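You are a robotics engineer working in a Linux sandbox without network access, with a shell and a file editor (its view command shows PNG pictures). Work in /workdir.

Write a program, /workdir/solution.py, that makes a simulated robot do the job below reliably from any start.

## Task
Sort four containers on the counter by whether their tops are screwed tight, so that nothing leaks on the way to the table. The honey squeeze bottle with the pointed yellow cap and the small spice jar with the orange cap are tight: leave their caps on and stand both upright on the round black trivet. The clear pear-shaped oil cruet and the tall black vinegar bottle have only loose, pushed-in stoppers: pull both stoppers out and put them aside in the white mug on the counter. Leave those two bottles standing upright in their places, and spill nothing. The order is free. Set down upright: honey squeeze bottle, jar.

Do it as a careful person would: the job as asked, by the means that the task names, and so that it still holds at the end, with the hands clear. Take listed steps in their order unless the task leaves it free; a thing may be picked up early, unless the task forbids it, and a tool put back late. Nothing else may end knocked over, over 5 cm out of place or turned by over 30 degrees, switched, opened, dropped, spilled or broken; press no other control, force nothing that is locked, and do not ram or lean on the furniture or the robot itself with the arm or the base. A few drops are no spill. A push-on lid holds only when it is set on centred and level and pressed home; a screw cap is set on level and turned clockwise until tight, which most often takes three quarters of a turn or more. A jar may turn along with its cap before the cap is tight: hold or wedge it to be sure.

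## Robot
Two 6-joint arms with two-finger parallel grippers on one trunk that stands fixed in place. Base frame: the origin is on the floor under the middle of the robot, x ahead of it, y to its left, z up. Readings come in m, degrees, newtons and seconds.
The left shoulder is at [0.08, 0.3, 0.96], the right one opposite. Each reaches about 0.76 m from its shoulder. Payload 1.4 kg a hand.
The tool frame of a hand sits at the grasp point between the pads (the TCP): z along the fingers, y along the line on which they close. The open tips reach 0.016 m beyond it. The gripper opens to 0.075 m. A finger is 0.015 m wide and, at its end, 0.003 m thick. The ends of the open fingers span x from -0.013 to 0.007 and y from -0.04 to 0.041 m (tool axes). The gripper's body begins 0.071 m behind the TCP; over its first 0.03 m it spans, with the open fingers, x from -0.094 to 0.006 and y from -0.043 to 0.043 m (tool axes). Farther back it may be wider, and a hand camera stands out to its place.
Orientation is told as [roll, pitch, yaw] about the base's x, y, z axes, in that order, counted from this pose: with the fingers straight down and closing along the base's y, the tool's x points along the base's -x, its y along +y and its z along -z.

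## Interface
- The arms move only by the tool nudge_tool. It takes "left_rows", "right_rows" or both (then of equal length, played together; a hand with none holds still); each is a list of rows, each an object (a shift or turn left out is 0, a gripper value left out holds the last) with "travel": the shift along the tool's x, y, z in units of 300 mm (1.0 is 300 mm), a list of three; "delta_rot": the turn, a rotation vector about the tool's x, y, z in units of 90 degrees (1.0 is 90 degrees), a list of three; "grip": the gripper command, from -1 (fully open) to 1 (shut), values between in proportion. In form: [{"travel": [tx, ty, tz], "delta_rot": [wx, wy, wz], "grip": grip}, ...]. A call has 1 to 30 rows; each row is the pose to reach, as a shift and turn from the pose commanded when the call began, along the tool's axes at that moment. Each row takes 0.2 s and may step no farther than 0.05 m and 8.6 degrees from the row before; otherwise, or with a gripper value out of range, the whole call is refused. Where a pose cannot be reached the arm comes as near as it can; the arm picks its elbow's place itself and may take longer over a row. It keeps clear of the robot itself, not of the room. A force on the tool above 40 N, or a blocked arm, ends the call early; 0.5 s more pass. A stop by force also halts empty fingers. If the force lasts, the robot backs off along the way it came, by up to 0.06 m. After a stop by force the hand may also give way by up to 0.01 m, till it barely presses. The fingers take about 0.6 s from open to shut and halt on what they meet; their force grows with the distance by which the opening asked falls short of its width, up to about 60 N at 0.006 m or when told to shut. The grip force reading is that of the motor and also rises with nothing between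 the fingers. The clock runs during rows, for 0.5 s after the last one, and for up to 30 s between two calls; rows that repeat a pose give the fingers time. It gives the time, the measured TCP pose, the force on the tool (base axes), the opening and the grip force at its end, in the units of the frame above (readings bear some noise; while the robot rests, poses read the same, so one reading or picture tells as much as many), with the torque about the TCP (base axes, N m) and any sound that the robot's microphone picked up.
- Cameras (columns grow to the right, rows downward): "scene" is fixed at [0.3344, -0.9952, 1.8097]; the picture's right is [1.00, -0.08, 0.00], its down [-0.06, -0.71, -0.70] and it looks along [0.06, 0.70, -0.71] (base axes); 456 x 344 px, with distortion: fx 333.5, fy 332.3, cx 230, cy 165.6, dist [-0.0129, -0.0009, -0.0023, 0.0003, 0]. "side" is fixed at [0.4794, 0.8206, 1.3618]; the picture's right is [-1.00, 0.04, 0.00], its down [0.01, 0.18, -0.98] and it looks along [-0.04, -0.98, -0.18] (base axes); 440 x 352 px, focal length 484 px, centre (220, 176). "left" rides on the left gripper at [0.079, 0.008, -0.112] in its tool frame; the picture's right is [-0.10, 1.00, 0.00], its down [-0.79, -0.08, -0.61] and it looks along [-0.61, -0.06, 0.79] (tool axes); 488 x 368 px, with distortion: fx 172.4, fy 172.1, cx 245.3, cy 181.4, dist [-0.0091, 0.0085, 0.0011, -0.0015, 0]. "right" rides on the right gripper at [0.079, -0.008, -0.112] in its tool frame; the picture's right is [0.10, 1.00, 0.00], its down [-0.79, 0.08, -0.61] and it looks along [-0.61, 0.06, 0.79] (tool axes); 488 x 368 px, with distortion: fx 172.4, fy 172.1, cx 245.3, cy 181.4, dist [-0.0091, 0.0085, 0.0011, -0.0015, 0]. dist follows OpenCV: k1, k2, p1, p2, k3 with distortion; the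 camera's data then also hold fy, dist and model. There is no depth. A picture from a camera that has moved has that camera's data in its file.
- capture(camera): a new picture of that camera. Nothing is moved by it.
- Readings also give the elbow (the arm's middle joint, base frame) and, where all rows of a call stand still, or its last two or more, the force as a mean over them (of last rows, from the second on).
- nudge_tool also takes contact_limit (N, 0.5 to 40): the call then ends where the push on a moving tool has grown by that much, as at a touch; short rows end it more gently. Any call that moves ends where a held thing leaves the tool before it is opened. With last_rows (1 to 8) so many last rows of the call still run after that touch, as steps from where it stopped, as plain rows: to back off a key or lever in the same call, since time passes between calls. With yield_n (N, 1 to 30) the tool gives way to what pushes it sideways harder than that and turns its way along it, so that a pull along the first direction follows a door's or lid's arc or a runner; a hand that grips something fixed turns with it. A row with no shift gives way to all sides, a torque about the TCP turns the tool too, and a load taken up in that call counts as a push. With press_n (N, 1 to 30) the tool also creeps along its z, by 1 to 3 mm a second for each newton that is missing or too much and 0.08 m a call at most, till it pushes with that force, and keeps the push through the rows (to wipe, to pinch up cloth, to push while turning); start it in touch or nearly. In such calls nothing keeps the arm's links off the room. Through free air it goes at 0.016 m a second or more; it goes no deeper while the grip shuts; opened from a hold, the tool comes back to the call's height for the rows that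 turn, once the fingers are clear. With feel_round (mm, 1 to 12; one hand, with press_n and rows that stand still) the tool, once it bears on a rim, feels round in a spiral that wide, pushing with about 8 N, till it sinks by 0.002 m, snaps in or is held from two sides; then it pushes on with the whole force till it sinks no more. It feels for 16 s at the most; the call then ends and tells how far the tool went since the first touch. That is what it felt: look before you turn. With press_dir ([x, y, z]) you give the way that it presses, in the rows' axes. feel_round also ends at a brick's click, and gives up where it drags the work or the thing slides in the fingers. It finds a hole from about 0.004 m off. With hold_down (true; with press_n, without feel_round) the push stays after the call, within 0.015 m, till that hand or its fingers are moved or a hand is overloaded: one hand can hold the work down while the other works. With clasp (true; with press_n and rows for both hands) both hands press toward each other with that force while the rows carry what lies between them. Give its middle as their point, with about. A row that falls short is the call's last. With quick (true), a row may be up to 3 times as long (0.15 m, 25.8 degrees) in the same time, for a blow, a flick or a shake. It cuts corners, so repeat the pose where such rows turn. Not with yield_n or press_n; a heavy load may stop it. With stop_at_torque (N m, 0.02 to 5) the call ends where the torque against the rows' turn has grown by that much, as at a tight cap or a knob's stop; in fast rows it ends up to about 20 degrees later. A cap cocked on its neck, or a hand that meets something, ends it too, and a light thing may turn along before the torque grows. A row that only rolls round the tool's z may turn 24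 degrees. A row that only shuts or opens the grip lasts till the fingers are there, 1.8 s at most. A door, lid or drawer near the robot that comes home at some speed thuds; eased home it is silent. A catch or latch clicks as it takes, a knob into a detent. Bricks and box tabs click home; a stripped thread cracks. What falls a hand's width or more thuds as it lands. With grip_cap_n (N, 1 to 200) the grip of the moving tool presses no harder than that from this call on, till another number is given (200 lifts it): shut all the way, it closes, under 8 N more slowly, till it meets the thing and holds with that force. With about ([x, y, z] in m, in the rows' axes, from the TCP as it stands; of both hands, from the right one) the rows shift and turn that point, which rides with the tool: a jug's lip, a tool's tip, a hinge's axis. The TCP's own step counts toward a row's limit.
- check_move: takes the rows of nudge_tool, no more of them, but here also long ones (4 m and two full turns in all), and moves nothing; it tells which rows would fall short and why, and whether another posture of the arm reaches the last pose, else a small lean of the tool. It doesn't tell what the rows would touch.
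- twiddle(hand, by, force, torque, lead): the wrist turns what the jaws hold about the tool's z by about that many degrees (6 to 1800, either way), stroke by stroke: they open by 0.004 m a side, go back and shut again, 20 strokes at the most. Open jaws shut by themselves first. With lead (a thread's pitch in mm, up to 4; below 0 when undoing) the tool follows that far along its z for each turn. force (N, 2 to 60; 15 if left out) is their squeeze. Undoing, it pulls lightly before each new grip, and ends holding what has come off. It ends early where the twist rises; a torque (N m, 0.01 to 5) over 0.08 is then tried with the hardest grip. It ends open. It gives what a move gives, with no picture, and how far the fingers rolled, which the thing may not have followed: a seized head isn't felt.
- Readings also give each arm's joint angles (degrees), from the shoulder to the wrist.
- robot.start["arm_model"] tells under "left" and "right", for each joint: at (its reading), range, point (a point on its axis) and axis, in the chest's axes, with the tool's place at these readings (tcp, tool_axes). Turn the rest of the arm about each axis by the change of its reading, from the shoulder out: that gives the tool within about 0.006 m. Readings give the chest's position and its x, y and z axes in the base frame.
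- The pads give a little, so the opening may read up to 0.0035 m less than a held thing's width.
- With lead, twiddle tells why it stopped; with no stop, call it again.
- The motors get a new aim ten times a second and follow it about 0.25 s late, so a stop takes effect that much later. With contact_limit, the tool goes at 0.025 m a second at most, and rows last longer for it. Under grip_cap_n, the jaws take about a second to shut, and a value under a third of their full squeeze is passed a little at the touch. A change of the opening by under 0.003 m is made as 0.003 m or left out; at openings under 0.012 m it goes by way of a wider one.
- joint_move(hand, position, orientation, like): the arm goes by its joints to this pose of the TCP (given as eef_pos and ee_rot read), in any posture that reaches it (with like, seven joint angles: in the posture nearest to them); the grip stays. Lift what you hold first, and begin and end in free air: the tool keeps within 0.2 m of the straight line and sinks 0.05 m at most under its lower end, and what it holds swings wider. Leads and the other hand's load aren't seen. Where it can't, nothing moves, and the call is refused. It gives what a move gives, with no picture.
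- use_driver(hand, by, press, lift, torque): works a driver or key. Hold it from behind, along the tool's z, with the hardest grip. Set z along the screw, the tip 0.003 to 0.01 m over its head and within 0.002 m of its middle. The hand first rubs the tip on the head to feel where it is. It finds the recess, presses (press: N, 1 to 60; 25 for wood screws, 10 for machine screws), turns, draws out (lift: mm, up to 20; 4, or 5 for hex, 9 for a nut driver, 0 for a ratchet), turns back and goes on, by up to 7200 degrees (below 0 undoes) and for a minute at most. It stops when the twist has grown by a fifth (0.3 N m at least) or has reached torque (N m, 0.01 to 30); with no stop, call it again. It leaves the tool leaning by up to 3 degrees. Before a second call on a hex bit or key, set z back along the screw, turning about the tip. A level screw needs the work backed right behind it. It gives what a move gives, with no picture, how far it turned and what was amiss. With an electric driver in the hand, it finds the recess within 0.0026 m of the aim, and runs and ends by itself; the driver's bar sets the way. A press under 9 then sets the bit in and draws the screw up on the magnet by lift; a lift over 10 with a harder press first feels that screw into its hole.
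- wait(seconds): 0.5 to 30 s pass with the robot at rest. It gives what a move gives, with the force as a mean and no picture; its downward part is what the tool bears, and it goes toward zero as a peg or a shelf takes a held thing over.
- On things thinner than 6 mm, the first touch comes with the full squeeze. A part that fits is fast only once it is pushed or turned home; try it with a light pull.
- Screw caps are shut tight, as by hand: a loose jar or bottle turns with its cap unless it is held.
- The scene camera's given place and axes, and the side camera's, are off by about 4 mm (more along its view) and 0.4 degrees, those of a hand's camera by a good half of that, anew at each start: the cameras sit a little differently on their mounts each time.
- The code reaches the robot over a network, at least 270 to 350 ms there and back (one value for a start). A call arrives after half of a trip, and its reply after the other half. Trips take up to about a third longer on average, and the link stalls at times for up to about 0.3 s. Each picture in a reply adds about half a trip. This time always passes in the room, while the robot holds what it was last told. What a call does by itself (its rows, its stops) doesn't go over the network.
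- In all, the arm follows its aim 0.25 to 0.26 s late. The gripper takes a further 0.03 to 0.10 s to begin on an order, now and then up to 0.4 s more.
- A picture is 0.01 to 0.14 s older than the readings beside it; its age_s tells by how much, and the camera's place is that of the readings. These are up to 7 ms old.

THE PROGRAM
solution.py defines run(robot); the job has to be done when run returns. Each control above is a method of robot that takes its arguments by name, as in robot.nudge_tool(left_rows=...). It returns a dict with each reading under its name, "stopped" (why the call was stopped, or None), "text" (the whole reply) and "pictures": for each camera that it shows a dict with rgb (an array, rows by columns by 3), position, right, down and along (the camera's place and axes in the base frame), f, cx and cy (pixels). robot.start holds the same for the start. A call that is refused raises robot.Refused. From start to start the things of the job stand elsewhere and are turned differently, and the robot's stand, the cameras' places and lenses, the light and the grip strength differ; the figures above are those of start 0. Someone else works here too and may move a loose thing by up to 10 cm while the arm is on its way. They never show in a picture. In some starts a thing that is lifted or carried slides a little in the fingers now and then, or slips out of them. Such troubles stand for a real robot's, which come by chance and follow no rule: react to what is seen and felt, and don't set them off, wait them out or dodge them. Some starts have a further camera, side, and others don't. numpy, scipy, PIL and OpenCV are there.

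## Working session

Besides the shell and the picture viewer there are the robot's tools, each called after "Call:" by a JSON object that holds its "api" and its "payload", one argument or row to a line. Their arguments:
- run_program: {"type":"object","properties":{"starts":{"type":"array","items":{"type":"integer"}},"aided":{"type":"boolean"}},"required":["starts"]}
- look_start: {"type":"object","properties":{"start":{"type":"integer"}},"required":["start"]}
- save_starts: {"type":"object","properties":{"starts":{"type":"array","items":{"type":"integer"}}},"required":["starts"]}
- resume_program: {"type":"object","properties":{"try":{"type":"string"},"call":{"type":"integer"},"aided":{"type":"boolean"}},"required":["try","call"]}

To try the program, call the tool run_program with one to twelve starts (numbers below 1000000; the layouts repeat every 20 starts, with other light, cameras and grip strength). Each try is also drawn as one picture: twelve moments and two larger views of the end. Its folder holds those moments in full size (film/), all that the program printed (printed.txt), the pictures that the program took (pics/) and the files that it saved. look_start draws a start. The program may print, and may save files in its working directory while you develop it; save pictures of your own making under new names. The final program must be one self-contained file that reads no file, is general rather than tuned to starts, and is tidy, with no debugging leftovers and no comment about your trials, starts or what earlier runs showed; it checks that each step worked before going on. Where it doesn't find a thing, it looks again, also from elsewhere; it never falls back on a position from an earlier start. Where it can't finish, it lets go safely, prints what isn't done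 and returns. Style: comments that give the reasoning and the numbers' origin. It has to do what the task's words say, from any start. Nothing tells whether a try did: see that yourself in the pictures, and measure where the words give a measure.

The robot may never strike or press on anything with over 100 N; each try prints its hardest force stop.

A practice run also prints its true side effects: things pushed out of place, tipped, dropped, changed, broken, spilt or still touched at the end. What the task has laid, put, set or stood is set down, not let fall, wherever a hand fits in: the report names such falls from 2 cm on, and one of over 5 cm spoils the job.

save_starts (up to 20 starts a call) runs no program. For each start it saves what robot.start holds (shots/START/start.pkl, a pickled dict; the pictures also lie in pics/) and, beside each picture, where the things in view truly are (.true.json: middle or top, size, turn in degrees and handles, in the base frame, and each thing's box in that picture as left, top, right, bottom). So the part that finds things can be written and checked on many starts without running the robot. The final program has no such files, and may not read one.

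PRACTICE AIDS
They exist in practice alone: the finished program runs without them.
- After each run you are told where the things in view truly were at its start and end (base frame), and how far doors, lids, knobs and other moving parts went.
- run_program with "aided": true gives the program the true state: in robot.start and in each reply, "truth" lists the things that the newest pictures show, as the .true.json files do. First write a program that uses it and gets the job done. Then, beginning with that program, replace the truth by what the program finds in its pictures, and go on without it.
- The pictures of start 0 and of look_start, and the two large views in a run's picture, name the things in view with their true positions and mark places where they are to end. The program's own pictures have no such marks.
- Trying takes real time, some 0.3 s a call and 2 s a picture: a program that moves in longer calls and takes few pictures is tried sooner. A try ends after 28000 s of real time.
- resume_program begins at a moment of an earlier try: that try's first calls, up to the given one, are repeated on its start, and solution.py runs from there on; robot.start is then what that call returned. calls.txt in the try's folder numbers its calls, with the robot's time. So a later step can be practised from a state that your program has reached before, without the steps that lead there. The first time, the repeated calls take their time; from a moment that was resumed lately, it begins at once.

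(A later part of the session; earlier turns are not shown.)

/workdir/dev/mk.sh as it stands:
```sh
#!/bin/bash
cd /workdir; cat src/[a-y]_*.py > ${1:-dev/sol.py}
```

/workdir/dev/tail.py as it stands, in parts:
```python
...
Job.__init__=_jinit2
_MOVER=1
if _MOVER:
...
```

Call:
{"api": "run_program", "payload": {
  "starts": [4,7,10,16],
  "aided": true
}}

```text
start 4: the program ran to its end; ended at 492 s after 286 calls; force stops 0; side effects: none; picture: runs/027_start4/film.png
truly, at the start (base frame, m): honey bottle middle [0.554, -0.299, 0.997], turned -177.0 degrees; trivet top [0.489, -0.529, 0.948], turned -150.0 degrees; turmeric jar middle [0.594, -0.07, 0.98], turned 69.0 degrees; olive oil cruet middle [0.423, 0.167, 1.047], turned -47.0 degrees; olive oil cruet stopper middle [0.423, 0.167, 1.184], turned -47.0 degrees; white mug middle [0.411, -0.169, 0.981], turned -86.0 degrees; balsamic vinegar bottle middle [0.45, -0.043, 1.062], turned -78.0 degrees; balsamic vinegar bottle stopper middle [0.45, -0.043, 1.21], turned -78.0 degrees; trivet middle [0.489, -0.529, 0.939], turned -150.0 degrees; rear right burner knob middle [0.308, 0.474, 0.774], turned to 0.0 degrees (shut 0.0, open 180.0); honey bottle cap middle [0.554, -0.299, 1.075], turned -177.0 degrees; front right burner knob middle [0.308, 0.561, 0.774], turned to 0.0 degrees (shut 0.0, open 180.0); right burner grate middle [0.65, 0.451, 0.917], turned -90.0 degrees; far right drawer middle [0.568, -0.453, 0.806], slid to 0.0 (shut 0.0, open 0.38)
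truly, at the end (base frame, m): honey bottle middle [0.453, -0.513, 1.015], turned 148.0 degrees; trivet top [0.489, -0.529, 0.948], turned -150.0 degrees; turmeric jar middle [0.514, -0.544, 0.998], turned -28.0 degrees; olive oil cruet middle [0.423, 0.167, 1.047], turned -47.0 degrees; white mug middle [0.411, -0.169, 0.981], turned -86.0 degrees; balsamic vinegar bottle middle [0.512, -0.026, 1.062], turned -72.0 degrees; honey bottle cap middle [0.453, -0.513, 1.093], turned 148.0 degrees; turmeric jar cap middle [0.514, -0.544, 1.042], turned -28.0 degrees; trivet middle [0.489, -0.529, 0.939], turned -150.0 degrees; microwave door button middle [0.617, -0.241, 1.389], turned to -0.0 degrees (shut 0.0, open 12.0); microwave start button middle [0.609, -0.269, 1.437], slid to -0.0 (shut 0.0, open 0.002); microwave stop button middle [0.609, -0.229, 1.437], slid to -0.0 (shut 0.0, open 0.002)
truly, parts that move: rear right burner knob turns from 0 (shut) to 180 (open) degrees: 0 at the start, 0 to 0 on the way, 0 at the end; front right burner knob turns from 0 (shut) to 180 (open) degrees: 0 at the start, 0 to 0 on the way, 0 at the end; far right drawer slides from 0 (shut) to 380 (open) mm: 0 at the start, 0 to 0 on the way, 0 at the end; microwave door button turns from 0 (shut) to 12 (open) degrees: -0 at the start, -0 to -0 on the way, -0 at the end; left browning dial turns from -125 (shut) to 125 (open) degrees: 25 at the start, 25 to 25 on the way, 25 at the end; right top drawer slides from 0 (shut) to 380 (open) mm: 0 at the start, 0 to 0 on the way, 0 at the end; right browning dial turns from -125 (shut) to 125 (open) degrees: 25 at the start, 25 to 25 on the way, 25 at the end; microwave stop button slides from 0 (shut) to 2 (open) mm: -0 at the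 start, -0 to -0 on the way, -0 at the end
MOVER vinegar bottle [0.061 0.019 0.   ]
Trouble with the vinegar bottle: the vinegar bottle stands elsewhere now.
MOVER honey bottle [0.03  0.024 0.   ]
Trouble with the honey bottle: the honey bottle stands elsewhere now.
Done.

start 7: the program ran to its end; ended at 545 s after 301 calls; force stops 0; side effects: none; picture: runs/027_start7/film.png
truly, at the start (base frame, m): honey bottle middle [0.587, -0.128, 0.997], turned 15.0 degrees; trivet top [0.531, -0.386, 0.948], turned 49.0 degrees; turmeric jar middle [0.665, 0.017, 0.98], turned 174.0 degrees; olive oil cruet middle [0.529, 0.259, 1.047], turned 86.0 degrees; olive oil cruet stopper middle [0.529, 0.259, 1.184], turned 86.0 degrees; white mug middle [0.474, -0.162, 0.981], turned -129.0 degrees; balsamic vinegar bottle middle [0.576, 0.086, 1.062], turned -99.0 degrees; balsamic vinegar bottle stopper middle [0.576, 0.086, 1.21], turned -99.0 degrees; trivet middle [0.531, -0.386, 0.939], turned 49.0 degrees; far right drawer middle [0.618, -0.303, 0.806], slid to 0.0 (shut 0.0, open 0.38); rear right burner knob middle [0.358, 0.624, 0.774], turned to 0.0 degrees (shut 0.0, open 180.0); right top drawer middle [0.618, 0.164, 0.806], slid to 0.0 (shut 0.0, open 0.38); honey bottle cap middle [0.587, -0.128, 1.075], turned 15.0 degrees; front right burner knob middle [0.358, 0.711, 0.774], turned to 0.0 degrees (shut 0.0, open 180.0); glass butter dish middle [0.735, -0.31, 0.936], turned -96.0 degrees; butter middle [0.735, -0.307, 0.95], turned -96.0 degrees
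truly, at the end (base frame, m): honey bottle middle [0.506, -0.41, 1.015], turned 12.0 degrees; trivet top [0.531, -0.386, 0.948], turned 49.0 degrees; turmeric jar middle [0.548, -0.359, 0.998], turned 140.0 degrees; olive oil cruet middle [0.529, 0.258, 1.047], turned 85.0 degrees; white mug middle [0.474, -0.162, 0.981], turned -129.0 degrees; balsamic vinegar bottle middle [0.534, 0.102, 1.062], turned -95.0 degrees; balsamic vinegar bottle stopper middle [0.463, -0.177, 0.994], turned -113.0 degrees; honey bottle cap middle [0.506, -0.41, 1.093], turned 12.0 degrees; turmeric jar cap middle [0.548, -0.359, 1.042], turned 140.0 degrees; trivet middle [0.531, -0.386, 0.939], turned 49.0 degrees
truly, parts that move: far right drawer slides from 0 (shut) to 380 (open) mm: 0 at the start, 0 to 0 on the way, 0 at the end; rear right burner knob turns from 0 (shut) to 180 (open) degrees: 0 at the start, 0 to 0 on the way, 0 at the end; right top drawer slides from 0 (shut) to 380 (open) mm: 0 at the start, 0 to 0 on the way, 0 at the end; front right burner knob turns from 0 (shut) to 180 (open) degrees: 0 at the start, 0 to 0 on the way, 0 at the end; microwave door button turns from 0 (shut) to 12 (open) degrees: -0 at the start, -0 to -0 on the way, -0 at the end; right browning dial turns from -125 (shut) to 125 (open) degrees: 25 at the start, 25 to 25 on the way, 25 at the end; left browning dial turns from -125 (shut) to 125 (open) degrees: 25 at the start, 25 to 25 on the way, 25 at the end; right toaster lever slides from 0 (shut) to 56 (open) mm: -0 at the start, -0 to -0 on the way, -0 at the end
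MOVER vinegar bottle [-0.042  0.017  0.   ]
Trouble with the vinegar bottle: the vinegar bottle stands elsewhere now.
MOVER honey bottle [-0.007 -0.042  0.   ]
Trouble with the honey bottle: the honey bottle stands elsewhere now.
Done.

start 10: the program ran to its end; ended at 518 s after 287 calls; force stops 0; side effects: none; picture: runs/027_start10/film.png
truly, at the start (base frame, m): honey bottle middle [0.591, -0.337, 0.997], turned 156.0 degrees; trivet top [0.506, -0.492, 0.948], turned -4.0 degrees; turmeric jar middle [0.666, -0.295, 0.98], turned -58.0 degrees; olive oil cruet middle [0.504, 0.117, 1.047], turned 5.0 degrees; olive oil cruet stopper middle [0.504, 0.117, 1.184], turned 5.0 degrees; white mug middle [0.481, -0.268, 0.981], turned -11.0 degrees; balsamic vinegar bottle middle [0.572, -0.093, 1.062], turned -110.0 degrees; balsamic vinegar bottle stopper middle [0.572, -0.093, 1.21], turned -110.0 degrees; rear right burner knob middle [0.358, 0.424, 0.774], turned to 0.0 degrees (shut 0.0, open 180.0); trivet middle [0.506, -0.492, 0.939], turned -4.0 degrees; front right burner knob middle [0.358, 0.511, 0.774], turned to 0.0 degrees (shut 0.0, open 180.0); honey bottle cap middle [0.591, -0.337, 1.075], turned 156.0 degrees; far right drawer middle [0.618, -0.503, 0.806], slid to 0.0 (shut 0.0, open 0.38); turmeric jar cap middle [0.666, -0.295, 1.024], turned -58.0 degrees; right top drawer middle [0.618, -0.036, 0.806], slid to 0.0 (shut 0.0, open 0.38); right burner grate middle [0.7, 0.401, 0.917], turned -90.0 degrees
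truly, at the end (base frame, m): honey bottle middle [0.468, -0.475, 1.015], turned 109.0 degrees; trivet top [0.506, -0.492, 0.948], turned -4.0 degrees; turmeric jar middle [0.538, -0.503, 0.998], turned -133.0 degrees; olive oil cruet middle [0.504, 0.117, 1.047], turned 4.0 degrees; white mug middle [0.481, -0.268, 0.981], turned -11.0 degrees; balsamic vinegar bottle middle [0.632, -0.076, 1.062], turned -110.0 degrees; balsamic vinegar bottle stopper middle [0.505, -0.272, 0.999], turned -145.0 degrees; honey bottle cap middle [0.468, -0.475, 1.093], turned 109.0 degrees; turmeric jar cap middle [0.538, -0.503, 1.042], turned -133.0 degrees; trivet middle [0.506, -0.492, 0.939], turned -4.0 degrees; microwave door button middle [0.667, -0.291, 1.389], turned to -0.0 degrees (shut 0.0, open 12.0)
truly, parts that move: rear right burner knob turns from 0 (shut) to 180 (open) degrees: 0 at the start, 0 to 0 on the way, 0 at the end; front right burner knob turns from 0 (shut) to 180 (open) degrees: 0 at the start, 0 to 0 on the way, 0 at the end; far right drawer slides from 0 (shut) to 380 (open) mm: 0 at the start, 0 to 0 on the way, 0 at the end; right top drawer slides from 0 (shut) to 380 (open) mm: 0 at the start, 0 to 0 on the way, 0 at the end; microwave door button turns from 0 (shut) to 12 (open) degrees: -0 at the start, -0 to -0 on the way, -0 at the end; left browning dial turns from -125 (shut) to 125 (open) degrees: 25 at the start, 25 to 25 on the way, 25 at the end; right browning dial turns from -125 (shut) to 125 (open) degrees: 25 at the start, 25 to 25 on the way, 25 at the end; left toaster lever slides from 0 (shut) to 56 (open) mm: -0 at the start, -0 to -0 on the way, -0 at the end
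MOVER vinegar bottle [0.061 0.014 0.   ]
Trouble with the vinegar bottle: the vinegar bottle stands elsewhere now.
MOVER honey bottle [-0.009  0.082  0.   ]
Trouble with the honey bottle: the honey bottle stands elsewhere now.
Done.

start 16: the program ran to its end; ended at 560 s after 304 calls; force stops 0; side effects: none; picture: runs/027_start16/film.png
truly, at the start (base frame, m): honey bottle middle [0.646, -0.168, 0.997], turned -74.0 degrees; trivet top [0.561, -0.4, 0.948], turned -164.0 degrees; turmeric jar middle [0.598, -0.057, 0.98], turned -179.0 degrees; olive oil cruet middle [0.591, 0.313, 1.047], turned 61.0 degrees; olive oil cruet stopper middle [0.591, 0.313, 1.184], turned 61.0 degrees; white mug middle [0.53, -0.168, 0.981], turned -64.0 degrees; balsamic vinegar bottle middle [0.522, 0.072, 1.062], turned 54.0 degrees; balsamic vinegar bottle stopper middle [0.522, 0.072, 1.21], turned 54.0 degrees; trivet middle [0.561, -0.4, 0.939], turned -164.0 degrees; rear right burner knob middle [0.408, 0.574, 0.774], turned to 0.0 degrees (shut 0.0, open 180.0); far right drawer middle [0.668, -0.354, 0.806], slid to 0.0 (shut 0.0, open 0.38); front right burner knob middle [0.408, 0.661, 0.774], turned to 0.0 degrees (shut 0.0, open 180.0); turmeric jar cap middle [0.598, -0.057, 1.024], turned -179.0 degrees; honey bottle cap middle [0.646, -0.168, 1.075], turned -74.0 degrees; right top drawer middle [0.668, 0.114, 0.806], slid to 0.0 (shut 0.0, open 0.38)
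truly, at the end (base frame, m): honey bottle middle [0.522, -0.395, 1.015], turned -131.0 degrees; trivet top [0.561, -0.4, 0.948], turned -164.0 degrees; turmeric jar middle [0.596, -0.41, 0.998], turned 176.0 degrees; olive oil cruet middle [0.588, 0.312, 1.047], turned 61.0 degrees; white mug middle [0.53, -0.168, 0.981], turned -64.0 degrees; balsamic vinegar bottle middle [0.586, 0.05, 1.063], turned 49.0 degrees; balsamic vinegar bottle stopper middle [0.532, -0.194, 1.002], turned 43.0 degrees; honey bottle cap middle [0.522, -0.395, 1.093], turned -131.0 degrees; turmeric jar cap middle [0.596, -0.41, 1.042], turned 176.0 degrees; trivet middle [0.561, -0.4, 0.939], turned -164.0 degrees
truly, parts that move: rear right burner knob turns from 0 (shut) to 180 (open) degrees: 0 at the start, 0 to 0 on the way, 0 at the end; far right drawer slides from 0 (shut) to 380 (open) mm: 0 at the start, 0 to 0 on the way, 0 at the end; front right burner knob turns from 0 (shut) to 180 (open) degrees: 0 at the start, 0 to 0 on the way, 0 at the end; right top drawer slides from 0 (shut) to 380 (open) mm: 0 at the start, 0 to 0 on the way, 0 at the end; left browning dial turns from -125 (shut) to 125 (open) degrees: 25 at the start, 25 to 25 on the way, 25 at the end; right browning dial turns from -125 (shut) to 125 (open) degrees: 25 at the start, 25 to 25 on the way, 25 at the end; left toaster lever slides from 0 (shut) to 56 (open) mm: -0 at the start, -0 to -0 on the way, -0 at the end; right toaster lever slides from 0 (shut) to 56 (open) mm: -0 at the start, -0 to -0 on the way, -0 at the end
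MOVER vinegar bottle [ 0.064 -0.025  0.   ]
Trouble with the vinegar bottle: the vinegar bottle stands elsewhere now.
MOVER honey bottle [ 0.038 -0.009  0.   ]
Trouble with the honey bottle: the honey bottle stands elsewhere now.
Done.
```

```bash
cd /workdir; sed -i 's/^_MOVER=1/_MOVER=0/' dev/tail.py; dev/mk.sh solution.py; cp solution.py dev/sol028.py; tail -3 solution.py; grep -c -E "truth|_note|pickle|open\(" solution.py; python -B -c "import solution"
```

```text
def run(robot):
    Job(robot).run()
0
```

Call:
{"api": "run_program", "payload": {
  "starts": [211,212,213,214,215,216,217,218]
}}

```text
start 211: the program ran to its end; ended at 432 s after 228 calls; force stops 0; side effects: none; picture: runs/028_start211/film.png
truly, at the start (base frame, m): honey bottle middle [0.762, -0.136, 0.997], turned 15.0 degrees; trivet top [0.651, -0.329, 0.948], turned -77.0 degrees; turmeric jar middle [0.749, -0.043, 0.98], turned -154.0 degrees; olive oil cruet middle [0.623, 0.355, 1.047], turned -41.0 degrees; olive oil cruet stopper middle [0.623, 0.355, 1.184], turned -41.0 degrees; white mug middle [0.567, -0.105, 0.981], turned -139.0 degrees; balsamic vinegar bottle middle [0.666, 0.063, 1.062], turned -74.0 degrees; balsamic vinegar bottle stopper middle [0.666, 0.063, 1.21], turned -74.0 degrees; trivet middle [0.651, -0.329, 0.939], turned -77.0 degrees; far right drawer middle [0.718, -0.303, 0.806], slid to 0.0 (shut 0.0, open 0.38); rear right burner knob middle [0.458, 0.624, 0.774], turned to 0.0 degrees (shut 0.0, open 180.0); right top drawer middle [0.718, 0.164, 0.806], slid to 0.0 (shut 0.0, open 0.38); glass butter dish middle [0.835, -0.31, 0.936], turned -96.0 degrees; butter middle [0.835, -0.307, 0.95], turned -96.0 degrees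; honey bottle cap middle [0.762, -0.136, 1.075], turned 15.0 degrees; butter dish cover middle [0.835, -0.31, 0.961], turned -96.0 degrees
truly, at the end (base frame, m): honey bottle middle [0.61, -0.327, 1.015], turned -7.0 degrees; trivet top [0.651, -0.329, 0.948], turned -77.0 degrees; turmeric jar middle [0.683, -0.327, 0.998], turned -140.0 degrees; olive oil cruet middle [0.623, 0.355, 1.047], turned -41.0 degrees; white mug middle [0.567, -0.105, 0.981], turned -139.0 degrees; balsamic vinegar bottle middle [0.667, 0.063, 1.062], turned -75.0 degrees; honey bottle cap middle [0.61, -0.327, 1.093], turned -7.0 degrees; turmeric jar cap middle [0.683, -0.327, 1.042], turned -140.0 degrees; trivet middle [0.651, -0.329, 0.939], turned -77.0 degrees
truly, parts that move: far right drawer slides from 0 (shut) to 380 (open) mm: 0 at the start, 0 to 0 on the way, 0 at the end; rear right burner knob turns from 0 (shut) to 180 (open) degrees: 0 at the start, 0 to 0 on the way, 0 at the end; right top drawer slides from 0 (shut) to 380 (open) mm: 0 at the start, 0 to 0 on the way, 0 at the end; left browning dial turns from -125 (shut) to 125 (open) degrees: 25 at the start, 25 to 25 on the way, 25 at the end; right browning dial turns from -125 (shut) to 125 (open) degrees: 25 at the start, 25 to 25 on the way, 25 at the end; left toaster lever slides from 0 (shut) to 56 (open) mm: -0 at the start, -0 to -0 on the way, -0 at the end; right toaster lever slides from 0 (shut) to 56 (open) mm: -0 at the start, -0 to -0 on the way, -0 at the end; left toaster cancel button slides from 0 (shut) to 2 (open) mm: -0 at the start, -0 to -0 on the way, -0 at the end
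Trouble with the honey bottle: stopped in row 3 (right hand): the held thing left the tool; the commanded pose is now the measured one.
Done.

start 212: the program ran to its end; ended at 359 s after 198 calls; force stops 0; side effects: none; picture: runs/028_start212/film.png
truly, at the start (base frame, m): honey bottle middle [0.609, -0.261, 0.997], turned 113.0 degrees; trivet top [0.525, -0.464, 0.948], turned 84.0 degrees; turmeric jar middle [0.594, -0.185, 0.98], turned 20.0 degrees; olive oil cruet middle [0.625, 0.249, 1.047], turned 142.0 degrees; olive oil cruet stopper middle [0.625, 0.249, 1.184], turned 142.0 degrees; white mug middle [0.488, -0.219, 0.981], turned 59.0 degrees; balsamic vinegar bottle middle [0.573, 0.056, 1.062], turned -99.0 degrees; balsamic vinegar bottle stopper middle [0.573, 0.056, 1.21], turned -99.0 degrees; trivet middle [0.525, -0.464, 0.939], turned 84.0 degrees; rear right burner knob middle [0.358, 0.524, 0.774], turned to 0.0 degrees (shut 0.0, open 180.0); far right drawer middle [0.618, -0.403, 0.806], slid to 0.0 (shut 0.0, open 0.38); turmeric jar cap middle [0.594, -0.185, 1.024], turned 20.0 degrees; honey bottle cap middle [0.609, -0.261, 1.075], turned 113.0 degrees; right top drawer middle [0.618, 0.064, 0.806], slid to 0.0 (shut 0.0, open 0.38); front right burner knob middle [0.358, 0.611, 0.774], turned to 0.0 degrees (shut 0.0, open 180.0); glass butter dish middle [0.735, -0.41, 0.936], turned -96.0 degrees
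truly, at the end (base frame, m): honey bottle middle [0.556, -0.47, 1.015], turned 98.0 degrees; trivet top [0.525, -0.464, 0.948], turned 84.0 degrees; turmeric jar middle [0.497, -0.451, 0.998], turned 19.0 degrees; olive oil cruet middle [0.624, 0.249, 1.047], turned 142.0 degrees; white mug middle [0.488, -0.219, 0.981], turned 59.0 degrees; balsamic vinegar bottle middle [0.573, 0.055, 1.062], turned -98.0 degrees; turmeric jar cap middle [0.497, -0.451, 1.042], turned 19.0 degrees; honey bottle cap middle [0.556, -0.47, 1.093], turned 98.0 degrees; trivet middle [0.525, -0.464, 0.939], turned 84.0 degrees
truly, parts that move: rear right burner knob turns from 0 (shut) to 180 (open) degrees: 0 at the start, 0 to 0 on the way, 0 at the end; far right drawer slides from 0 (shut) to 380 (open) mm: 0 at the start, 0 to 0 on the way, 0 at the end; right top drawer slides from 0 (shut) to 380 (open) mm: 0 at the start, 0 to 0 on the way, 0 at the end; front right burner knob turns from 0 (shut) to 180 (open) degrees: 0 at the start, 0 to 0 on the way, 0 at the end; microwave door button turns from 0 (shut) to 12 (open) degrees: -0 at the start, -0 to -0 on the way, -0 at the end; left browning dial turns from -125 (shut) to 125 (open) degrees: 25 at the start, 25 to 25 on the way, 25 at the end; right browning dial turns from -125 (shut) to 125 (open) degrees: 25 at the start, 25 to 25 on the way, 25 at the end; left toaster lever slides from 0 (shut) to 56 (open) mm: -0 at the start, -0 to -0 on the way, -0 at the end
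Done.

start 213: the program ran to its end; ended at 532 s after 276 calls; force stops 0; side effects: none; picture: runs/028_start213/film.png
truly, at the start (base frame, m): honey bottle middle [0.613, 0.087, 0.997], turned -9.0 degrees; trivet top [0.566, -0.245, 0.948], turned 23.0 degrees; turmeric jar middle [0.649, 0.22, 0.98], turned 69.0 degrees; olive oil cruet middle [0.5, 0.369, 1.047], turned -89.0 degrees; olive oil cruet stopper middle [0.5, 0.369, 1.184], turned -89.0 degrees; white mug middle [0.504, 0.225, 0.981], turned -25.0 degrees; balsamic vinegar bottle middle [0.667, 0.298, 1.062], turned -179.0 degrees; balsamic vinegar bottle stopper middle [0.667, 0.298, 1.21], turned -179.0 degrees; trivet middle [0.566, -0.245, 0.939], turned 23.0 degrees; right top drawer middle [0.668, 0.314, 0.806], slid to 0.0 (shut 0.0, open 0.38); turmeric jar cap middle [0.649, 0.22, 1.024], turned 69.0 degrees; far right drawer middle [0.668, -0.153, 0.806], slid to 0.0 (shut 0.0, open 0.38); honey bottle cap middle [0.613, 0.087, 1.075], turned -9.0 degrees
truly, at the end (base frame, m): honey bottle middle [0.593, -0.239, 1.015], turned -37.0 degrees; trivet top [0.566, -0.245, 0.948], turned 23.0 degrees; turmeric jar middle [0.527, -0.247, 0.998], turned -16.0 degrees; olive oil cruet middle [0.498, 0.369, 1.047], turned -89.0 degrees; white mug middle [0.504, 0.225, 0.981], turned -25.0 degrees; balsamic vinegar bottle middle [0.667, 0.297, 1.062], turned -180.0 degrees; turmeric jar cap middle [0.527, -0.247, 1.042], turned -16.0 degrees; honey bottle cap middle [0.593, -0.239, 1.093], turned -37.0 degrees; trivet middle [0.566, -0.245, 0.939], turned 23.0 degrees
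truly, parts that move: right top drawer slides from 0 (shut) to 380 (open) mm: 0 at the start, 0 to 0 on the way, 0 at the end; far right drawer slides from 0 (shut) to 380 (open) mm: 0 at the start, 0 to 0 on the way, 0 at the end; left browning dial turns from -125 (shut) to 125 (open) degrees: 25 at the start, 25 to 25 on the way, 25 at the end; right browning dial turns from -125 (shut) to 125 (open) degrees: 25 at the start, 25 to 25 on the way, 25 at the end; left toaster lever slides from 0 (shut) to 56 (open) mm: -0 at the start, -0 to -0 on the way, -0 at the end; right toaster lever slides from 0 (shut) to 56 (open) mm: -0 at the start, -0 to -0 on the way, -0 at the end; right toaster cancel button slides from 0 (shut) to 2 (open) mm: -0 at the start, -0 to -0 on the way, -0 at the end; microwave door button turns from 0 (shut) to 12 (open) degrees: -0 at the start, -0 to -0 on the way, -0 at the end
Done.

start 214: the program ran to its end; ended at 362 s after 197 calls; force stops 0; side effects: none; picture: runs/028_start214/film.png
truly, at the start (base frame, m): honey bottle middle [0.623, -0.296, 0.997], turned -25.0 degrees; trivet top [0.483, -0.284, 0.948], turned -3.0 degrees; turmeric jar middle [0.628, 0.003, 0.98], turned 158.0 degrees; olive oil cruet middle [0.581, 0.357, 1.047], turned -54.0 degrees; olive oil cruet stopper middle [0.581, 0.357, 1.184], turned -54.0 degrees; white mug middle [0.477, -0.008, 0.981], turned 41.0 degrees; balsamic vinegar bottle middle [0.539, 0.114, 1.062], turned -62.0 degrees; balsamic vinegar bottle stopper middle [0.539, 0.114, 1.21], turned -62.0 degrees; trivet middle [0.483, -0.284, 0.939], turned -3.0 degrees; far right drawer middle [0.618, -0.303, 0.806], slid to 0.0 (shut 0.0, open 0.38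); rear right burner knob middle [0.358, 0.624, 0.774], turned to 0.0 degrees (shut 0.0, open 180.0); right top drawer middle [0.618, 0.164, 0.806], slid to 0.0 (shut 0.0, open 0.38); honey bottle cap middle [0.623, -0.296, 1.075], turned -25.0 degrees; front right burner knob middle [0.358, 0.711, 0.774], turned to 0.0 degrees (shut 0.0, open 180.0); turmeric jar cap middle [0.628, 0.003, 1.024], turned 158.0 degrees; glass butter dish middle [0.735, -0.31, 0.936], turned -96.0 degrees
truly, at the end (base frame, m): honey bottle middle [0.513, -0.283, 1.015], turned -23.0 degrees; trivet top [0.483, -0.284, 0.948], turned -2.0 degrees; turmeric jar middle [0.445, -0.284, 0.998], turned 103.0 degrees; olive oil cruet middle [0.579, 0.357, 1.047], turned -55.0 degrees; white mug middle [0.477, -0.008, 0.981], turned 41.0 degrees; balsamic vinegar bottle middle [0.539, 0.114, 1.062], turned -61.0 degrees; turmeric jar cap middle [0.445, -0.284, 1.042], turned 103.0 degrees; honey bottle cap middle [0.513, -0.283, 1.093], turned -23.0 degrees; trivet middle [0.483, -0.284, 0.939], turned -2.0 degrees
truly, parts that move: far right drawer slides from 0 (shut) to 380 (open) mm: 0 at the start, 0 to 0 on the way, 0 at the end; rear right burner knob turns from 0 (shut) to 180 (open) degrees: 0 at the start, 0 to 0 on the way, 0 at the end; right top drawer slides from 0 (shut) to 380 (open) mm: 0 at the start, 0 to 0 on the way, 0 at the end; front right burner knob turns from 0 (shut) to 180 (open) degrees: 0 at the start, 0 to 0 on the way, 0 at the end; microwave door button turns from 0 (shut) to 12 (open) degrees: -0 at the start, -0 to -0 on the way, -0 at the end; left browning dial turns from -125 (shut) to 125 (open) degrees: 25 at the start, 25 to 25 on the way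, 25 at the end; right browning dial turns from -125 (shut) to 125 (open) degrees: 25 at the start, 25 to 25 on the way, 25 at the end; left toaster lever slides from 0 (shut) to 56 (open) mm: -0 at the start, -0 to -0 on the way, -0 at the end
Done.

start 215: the program ran to its end; ended at 347 s after 192 calls; force stops 0; side effects: none; picture: runs/028_start215/film.png
truly, at the start (base frame, m): honey bottle middle [0.602, -0.14, 0.997], turned 31.0 degrees; trivet top [0.586, -0.403, 0.948], turned -74.0 degrees; turmeric jar middle [0.69, -0.12, 0.98], turned -164.0 degrees; olive oil cruet middle [0.62, 0.138, 1.047], turned 110.0 degrees; olive oil cruet stopper middle [0.62, 0.138, 1.184], turned 110.0 degrees; white mug middle [0.51, -0.015, 0.981], turned 134.0 degrees; balsamic vinegar bottle middle [0.641, 0.023, 1.062], turned 84.0 degrees; balsamic vinegar bottle stopper middle [0.641, 0.023, 1.21], turned 84.0 degrees; trivet middle [0.586, -0.403, 0.939], turned -74.0 degrees; rear right burner knob middle [0.408, 0.574, 0.774], turned to 0.0 degrees (shut 0.0, open 180.0); far right drawer middle [0.668, -0.354, 0.806], slid to 0.0 (shut 0.0, open 0.38); honey bottle cap middle [0.602, -0.14, 1.075], turned 31.0 degrees; front right burner knob middle [0.408, 0.661, 0.774], turned to 0.0 degrees (shut 0.0, open 180.0); right top drawer middle [0.668, 0.114, 0.806], slid to 0.0 (shut 0.0, open 0.38); turmeric jar cap middle [0.69, -0.12, 1.024], turned -164.0 degrees
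truly, at the end (base frame, m): honey bottle middle [0.618, -0.407, 1.015], turned 3.0 degrees; trivet top [0.586, -0.403, 0.948], turned -74.0 degrees; turmeric jar middle [0.551, -0.392, 0.998], turned -177.0 degrees; olive oil cruet middle [0.62, 0.138, 1.047], turned 110.0 degrees; olive oil cruet stopper middle [0.502, 0.008, 1.004], turned 140.0 degrees; white mug middle [0.51, -0.015, 0.981], turned 134.0 degrees; balsamic vinegar bottle middle [0.641, 0.024, 1.062], turned 85.0 degrees; turmeric jar cap middle [0.551, -0.392, 1.042], turned -177.0 degrees; honey bottle cap middle [0.618, -0.407, 1.093], turned 3.0 degrees; trivet middle [0.586, -0.403, 0.939], turned -74.0 degrees
truly, parts that move: rear right burner knob turns from 0 (shut) to 180 (open) degrees: 0 at the start, 0 to 0 on the way, 0 at the end; far right drawer slides from 0 (shut) to 380 (open) mm: 0 at the start, 0 to 0 on the way, 0 at the end; front right burner knob turns from 0 (shut) to 180 (open) degrees: 0 at the start, 0 to 0 on the way, 0 at the end; right top drawer slides from 0 (shut) to 380 (open) mm: 0 at the start, 0 to 0 on the way, 0 at the end; left browning dial turns from -125 (shut) to 125 (open) degrees: 25 at the start, 25 to 25 on the way, 25 at the end; right browning dial turns from -125 (shut) to 125 (open) degrees: 25 at the start, 25 to 25 on the way, 25 at the end; left toaster lever slides from 0 (shut) to 56 (open) mm: -0 at the start, -0 to -0 on the way, -0 at the end; right toaster lever slides from 0 (shut) to 56 (open) mm: -0 at the start, -0 to -0 on the way, -0 at the end
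Done.

start 216: the program ran to its end; ended at 386 s after 209 calls; force stops 0; side effects: none; picture: runs/028_start216/film.png
truly, at the start (base frame, m): honey bottle middle [0.646, -0.168, 0.997], turned -74.0 degrees; trivet top [0.561, -0.4, 0.948], turned -164.0 degrees; turmeric jar middle [0.598, -0.057, 0.98], turned -179.0 degrees; olive oil cruet middle [0.591, 0.313, 1.047], turned 61.0 degrees; olive oil cruet stopper middle [0.591, 0.313, 1.184], turned 61.0 degrees; white mug middle [0.53, -0.168, 0.981], turned -64.0 degrees; balsamic vinegar bottle middle [0.522, 0.072, 1.062], turned 54.0 degrees; balsamic vinegar bottle stopper middle [0.522, 0.072, 1.21], turned 54.0 degrees; trivet middle [0.561, -0.4, 0.939], turned -164.0 degrees; rear right burner knob middle [0.408, 0.574, 0.774], turned to 0.0 degrees (shut 0.0, open 180.0); far right drawer middle [0.668, -0.354, 0.806], slid to 0.0 (shut 0.0, open 0.38); front right burner knob middle [0.408, 0.661, 0.774], turned to 0.0 degrees (shut 0.0, open 180.0); turmeric jar cap middle [0.598, -0.057, 1.024], turned -179.0 degrees; honey bottle cap middle [0.646, -0.168, 1.075], turned -74.0 degrees; right top drawer middle [0.668, 0.114, 0.806], slid to 0.0 (shut 0.0, open 0.38)
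truly, at the end (base frame, m): honey bottle middle [0.596, -0.409, 1.015], turned -128.0 degrees; trivet top [0.561, -0.4, 0.948], turned -165.0 degrees; turmeric jar middle [0.521, -0.391, 0.998], turned -177.0 degrees; olive oil cruet middle [0.588, 0.314, 1.047], turned 62.0 degrees; olive oil cruet stopper middle [0.55, -0.183, 1.006], turned 90.0 degrees; white mug middle [0.53, -0.168, 0.981], turned -64.0 degrees; balsamic vinegar bottle middle [0.522, 0.071, 1.063], turned 56.0 degrees; turmeric jar cap middle [0.521, -0.391, 1.042], turned -177.0 degrees; honey bottle cap middle [0.596, -0.409, 1.093], turned -128.0 degrees; trivet middle [0.561, -0.4, 0.939], turned -165.0 degrees
truly, parts that move: rear right burner knob turns from 0 (shut) to 180 (open) degrees: 0 at the start, 0 to 0 on the way, 0 at the end; far right drawer slides from 0 (shut) to 380 (open) mm: 0 at the start, 0 to 0 on the way, 0 at the end; front right burner knob turns from 0 (shut) to 180 (open) degrees: 0 at the start, 0 to 0 on the way, 0 at the end; right top drawer slides from 0 (shut) to 380 (open) mm: 0 at the start, 0 to 0 on the way, 0 at the end; left browning dial turns from -125 (shut) to 125 (open) degrees: 25 at the start, 25 to 25 on the way, 25 at the end; right browning dial turns from -125 (shut) to 125 (open) degrees: 25 at the start, 25 to 25 on the way, 25 at the end; left toaster lever slides from 0 (shut) to 56 (open) mm: -0 at the start, -0 to -0 on the way, -0 at the end; right toaster lever slides from 0 (shut) to 56 (open) mm: -0 at the start, -0 to -0 on the way, -0 at the end
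Done.

start 217: the program ran to its end; ended at 537 s after 214 calls; force stops 0; side effects: none; picture: runs/028_start217/film.png
truly, at the start (base frame, m): honey bottle middle [0.738, -0.075, 0.997], turned -155.0 degrees; trivet top [0.664, -0.3, 0.948], turned 96.0 degrees; turmeric jar middle [0.757, 0.02, 0.98], turned 70.0 degrees; olive oil cruet middle [0.636, 0.28, 1.047], turned 145.0 degrees; olive oil cruet stopper middle [0.636, 0.28, 1.184], turned 145.0 degrees; white mug middle [0.605, -0.119, 0.981], turned -19.0 degrees; balsamic vinegar bottle middle [0.583, 0.16, 1.062], turned 121.0 degrees; balsamic vinegar bottle stopper middle [0.583, 0.16, 1.21], turned 121.0 degrees; trivet middle [0.664, -0.3, 0.939], turned 96.0 degrees; far right drawer middle [0.718, -0.303, 0.806], slid to 0.0 (shut 0.0, open 0.38); rear right burner knob middle [0.458, 0.624, 0.774], turned to 0.0 degrees (shut 0.0, open 180.0); right top drawer middle [0.718, 0.164, 0.806], slid to 0.0 (shut 0.0, open 0.38); glass butter dish middle [0.835, -0.31, 0.936], turned -96.0 degrees; butter middle [0.835, -0.307, 0.95], turned -96.0 degrees; butter dish cover middle [0.835, -0.31, 0.961], turned -96.0 degrees; honey bottle cap middle [0.738, -0.075, 1.075], turned -155.0 degrees
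truly, at the end (base frame, m): honey bottle middle [0.657, -0.332, 1.015], turned -147.0 degrees; trivet top [0.664, -0.3, 0.948], turned 96.0 degrees; turmeric jar middle [0.757, 0.02, 0.98], turned 70.0 degrees; olive oil cruet middle [0.635, 0.277, 1.047], turned 145.0 degrees; white mug middle [0.605, -0.119, 0.981], turned -19.0 degrees; balsamic vinegar bottle middle [0.583, 0.16, 1.063], turned 121.0 degrees; honey bottle cap middle [0.657, -0.332, 1.093], turned -147.0 degrees; trivet middle [0.664, -0.3, 0.939], turned 96.0 degrees
truly, parts that move: far right drawer slides from 0 (shut) to 380 (open) mm: 0 at the start, 0 to 0 on the way, 0 at the end; rear right burner knob turns from 0 (shut) to 180 (open) degrees: 0 at the start, 0 to 0 on the way, 0 at the end; right top drawer slides from 0 (shut) to 380 (open) mm: 0 at the start, 0 to 0 on the way, 0 at the end; left browning dial turns from -125 (shut) to 125 (open) degrees: 25 at the start, 25 to 25 on the way, 25 at the end; right browning dial turns from -125 (shut) to 125 (open) degrees: 25 at the start, 25 to 25 on the way, 25 at the end; left toaster lever slides from 0 (shut) to 56 (open) mm: -0 at the start, -0 to -0 on the way, -0 at the end; right toaster lever slides from 0 (shut) to 56 (open) mm: -0 at the start, -0 to -0 on the way, -0 at the end; left toaster cancel button slides from 0 (shut) to 2 (open) mm: -0 at the start, -0 to -0 on the way, -0 at the end
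Trouble with the spice jar: no hand can bring the spice jar to where it is to go.
Trouble with the spice jar: no hand can bring the spice jar to where it is to go.
Trouble with the spice jar: no hand can bring the spice jar to where it is to go.
Trouble with the spice jar: no hand can bring the spice jar to where it is to go.
Trouble with the spice jar: no hand can bring the spice jar to where it is to go.
Not done: the spice jar is not on the trivet.

start 218: the program ran to its end; ended at 371 s after 208 calls; force stops 0; side effects: none; picture: runs/028_start218/film.png
truly, at the start (base frame, m): honey bottle middle [0.649, 0.009, 0.997], turned 18.0 degrees; trivet top [0.561, -0.291, 0.948], turned 95.0 degrees; turmeric jar middle [0.616, 0.131, 0.98], turned 118.0 degrees; olive oil cruet middle [0.575, 0.374, 1.047], turned 33.0 degrees; olive oil cruet stopper middle [0.575, 0.374, 1.184], turned 33.0 degrees; white mug middle [0.504, 0.054, 0.981], turned 42.0 degrees; balsamic vinegar bottle middle [0.586, 0.205, 1.062], turned -108.0 degrees; balsamic vinegar bottle stopper middle [0.586, 0.205, 1.21], turned -108.0 degrees; trivet middle [0.561, -0.291, 0.939], turned 95.0 degrees; right top drawer middle [0.668, 0.314, 0.806], slid to 0.0 (shut 0.0, open 0.38); turmeric jar cap middle [0.616, 0.131, 1.024], turned 118.0 degrees; far right drawer middle [0.668, -0.153, 0.806], slid to 0.0 (shut 0.0, open 0.38)
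truly, at the end (base frame, m): honey bottle middle [0.59, -0.286, 1.015], turned -11.0 degrees; trivet top [0.561, -0.291, 0.948], turned 95.0 degrees; turmeric jar middle [0.522, -0.293, 0.998], turned 58.0 degrees; olive oil cruet middle [0.574, 0.373, 1.047], turned 33.0 degrees; white mug middle [0.504, 0.054, 0.981], turned 42.0 degrees; balsamic vinegar bottle middle [0.586, 0.205, 1.063], turned -108.0 degrees; turmeric jar cap middle [0.522, -0.293, 1.042], turned 58.0 degrees; honey bottle cap middle [0.59, -0.286, 1.093], turned -11.0 degrees; trivet middle [0.561, -0.291, 0.939], turned 95.0 degrees
truly, parts that move: right top drawer slides from 0 (shut) to 380 (open) mm: 0 at the start, 0 to 0 on the way, 0 at the end; far right drawer slides from 0 (shut) to 380 (open) mm: 0 at the start, 0 to 0 on the way, 0 at the end; right browning dial turns from -125 (shut) to 125 (open) degrees: 25 at the start, 25 to 25 on the way, 25 at the end; left browning dial turns from -125 (shut) to 125 (open) degrees: 25 at the start, 25 to 25 on the way, 25 at the end; right toaster lever slides from 0 (shut) to 56 (open) mm: -0 at the start, -0 to -0 on the way, -0 at the end; left toaster lever slides from 0 (shut) to 56 (open) mm: -0 at the start, -0 to -0 on the way, -0 at the end; left toaster cancel button slides from 0 (shut) to 2 (open) mm: -0 at the start, -0 to -0 on the way, -0 at the end; right toaster cancel button slides from 0 (shut) to 2 (open) mm: -0 at the start, -0 to -0 on the way, -0 at the end
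Done.
```

```bash
cd /workdir; ls; ls dev; wc -l src/*; ls runs 2>/dev/null | tail -20
```

```text
dev
pics
runs
shots
solution.py
src
start0
a1.py
a2.py
a3.py
bb.py
cal.pkl
cal1.py
col.py
dev.sh
e1.py
e2.py
e3.py
e4.py
e5.py
e6.py
e7.py
e8.py
e9.py
ed.py
fix.pkl
fo.pkl
fo.py
fo2.pkl
fo2.py
fo2p.py
fr.py
fr2.py
kin0.py
lib0.py
m_left0.png
m_left1.png
m_right0.png
m_right1.png
m_scene0.png
m_scene1.png
m_side0.png
m_side1.png
mk.sh
mont.py
off.pkl
old
pl.py
rp.py
sl.py
sol.py
sol013.py
sol014.py
sol016.py
sol023.py
sol028.py
sol_before.py
st.py
t1.py
t10.py
t11.py
t2.py
t3.py
t4.py
t5.py
t6.py
t7.pkl
t7.py
t8.py
t9.py
tab.py
tail.py
v.py
vis0.py
vp0.py
w1.py
z.png
z2.png
zoom.py
   71 src/a_head.py
  160 src/b_things.py
  181 src/c_arm.py
  212 src/d_view.py
  221 src/e_room.py
  438 src/f_plan.py
  102 src/g_drive.py
  176 src/h_look.py
  402 src/i_job.py
 1963 total
023_start146
023_start147
023_start148
023_start149
023_start150
024_start146
025_start146
026_start146
027_start10
027_start16
027_start4
027_start7
028_start211
028_start212
028_start213
028_start214
028_start215
028_start216
028_start217
028_start218
```

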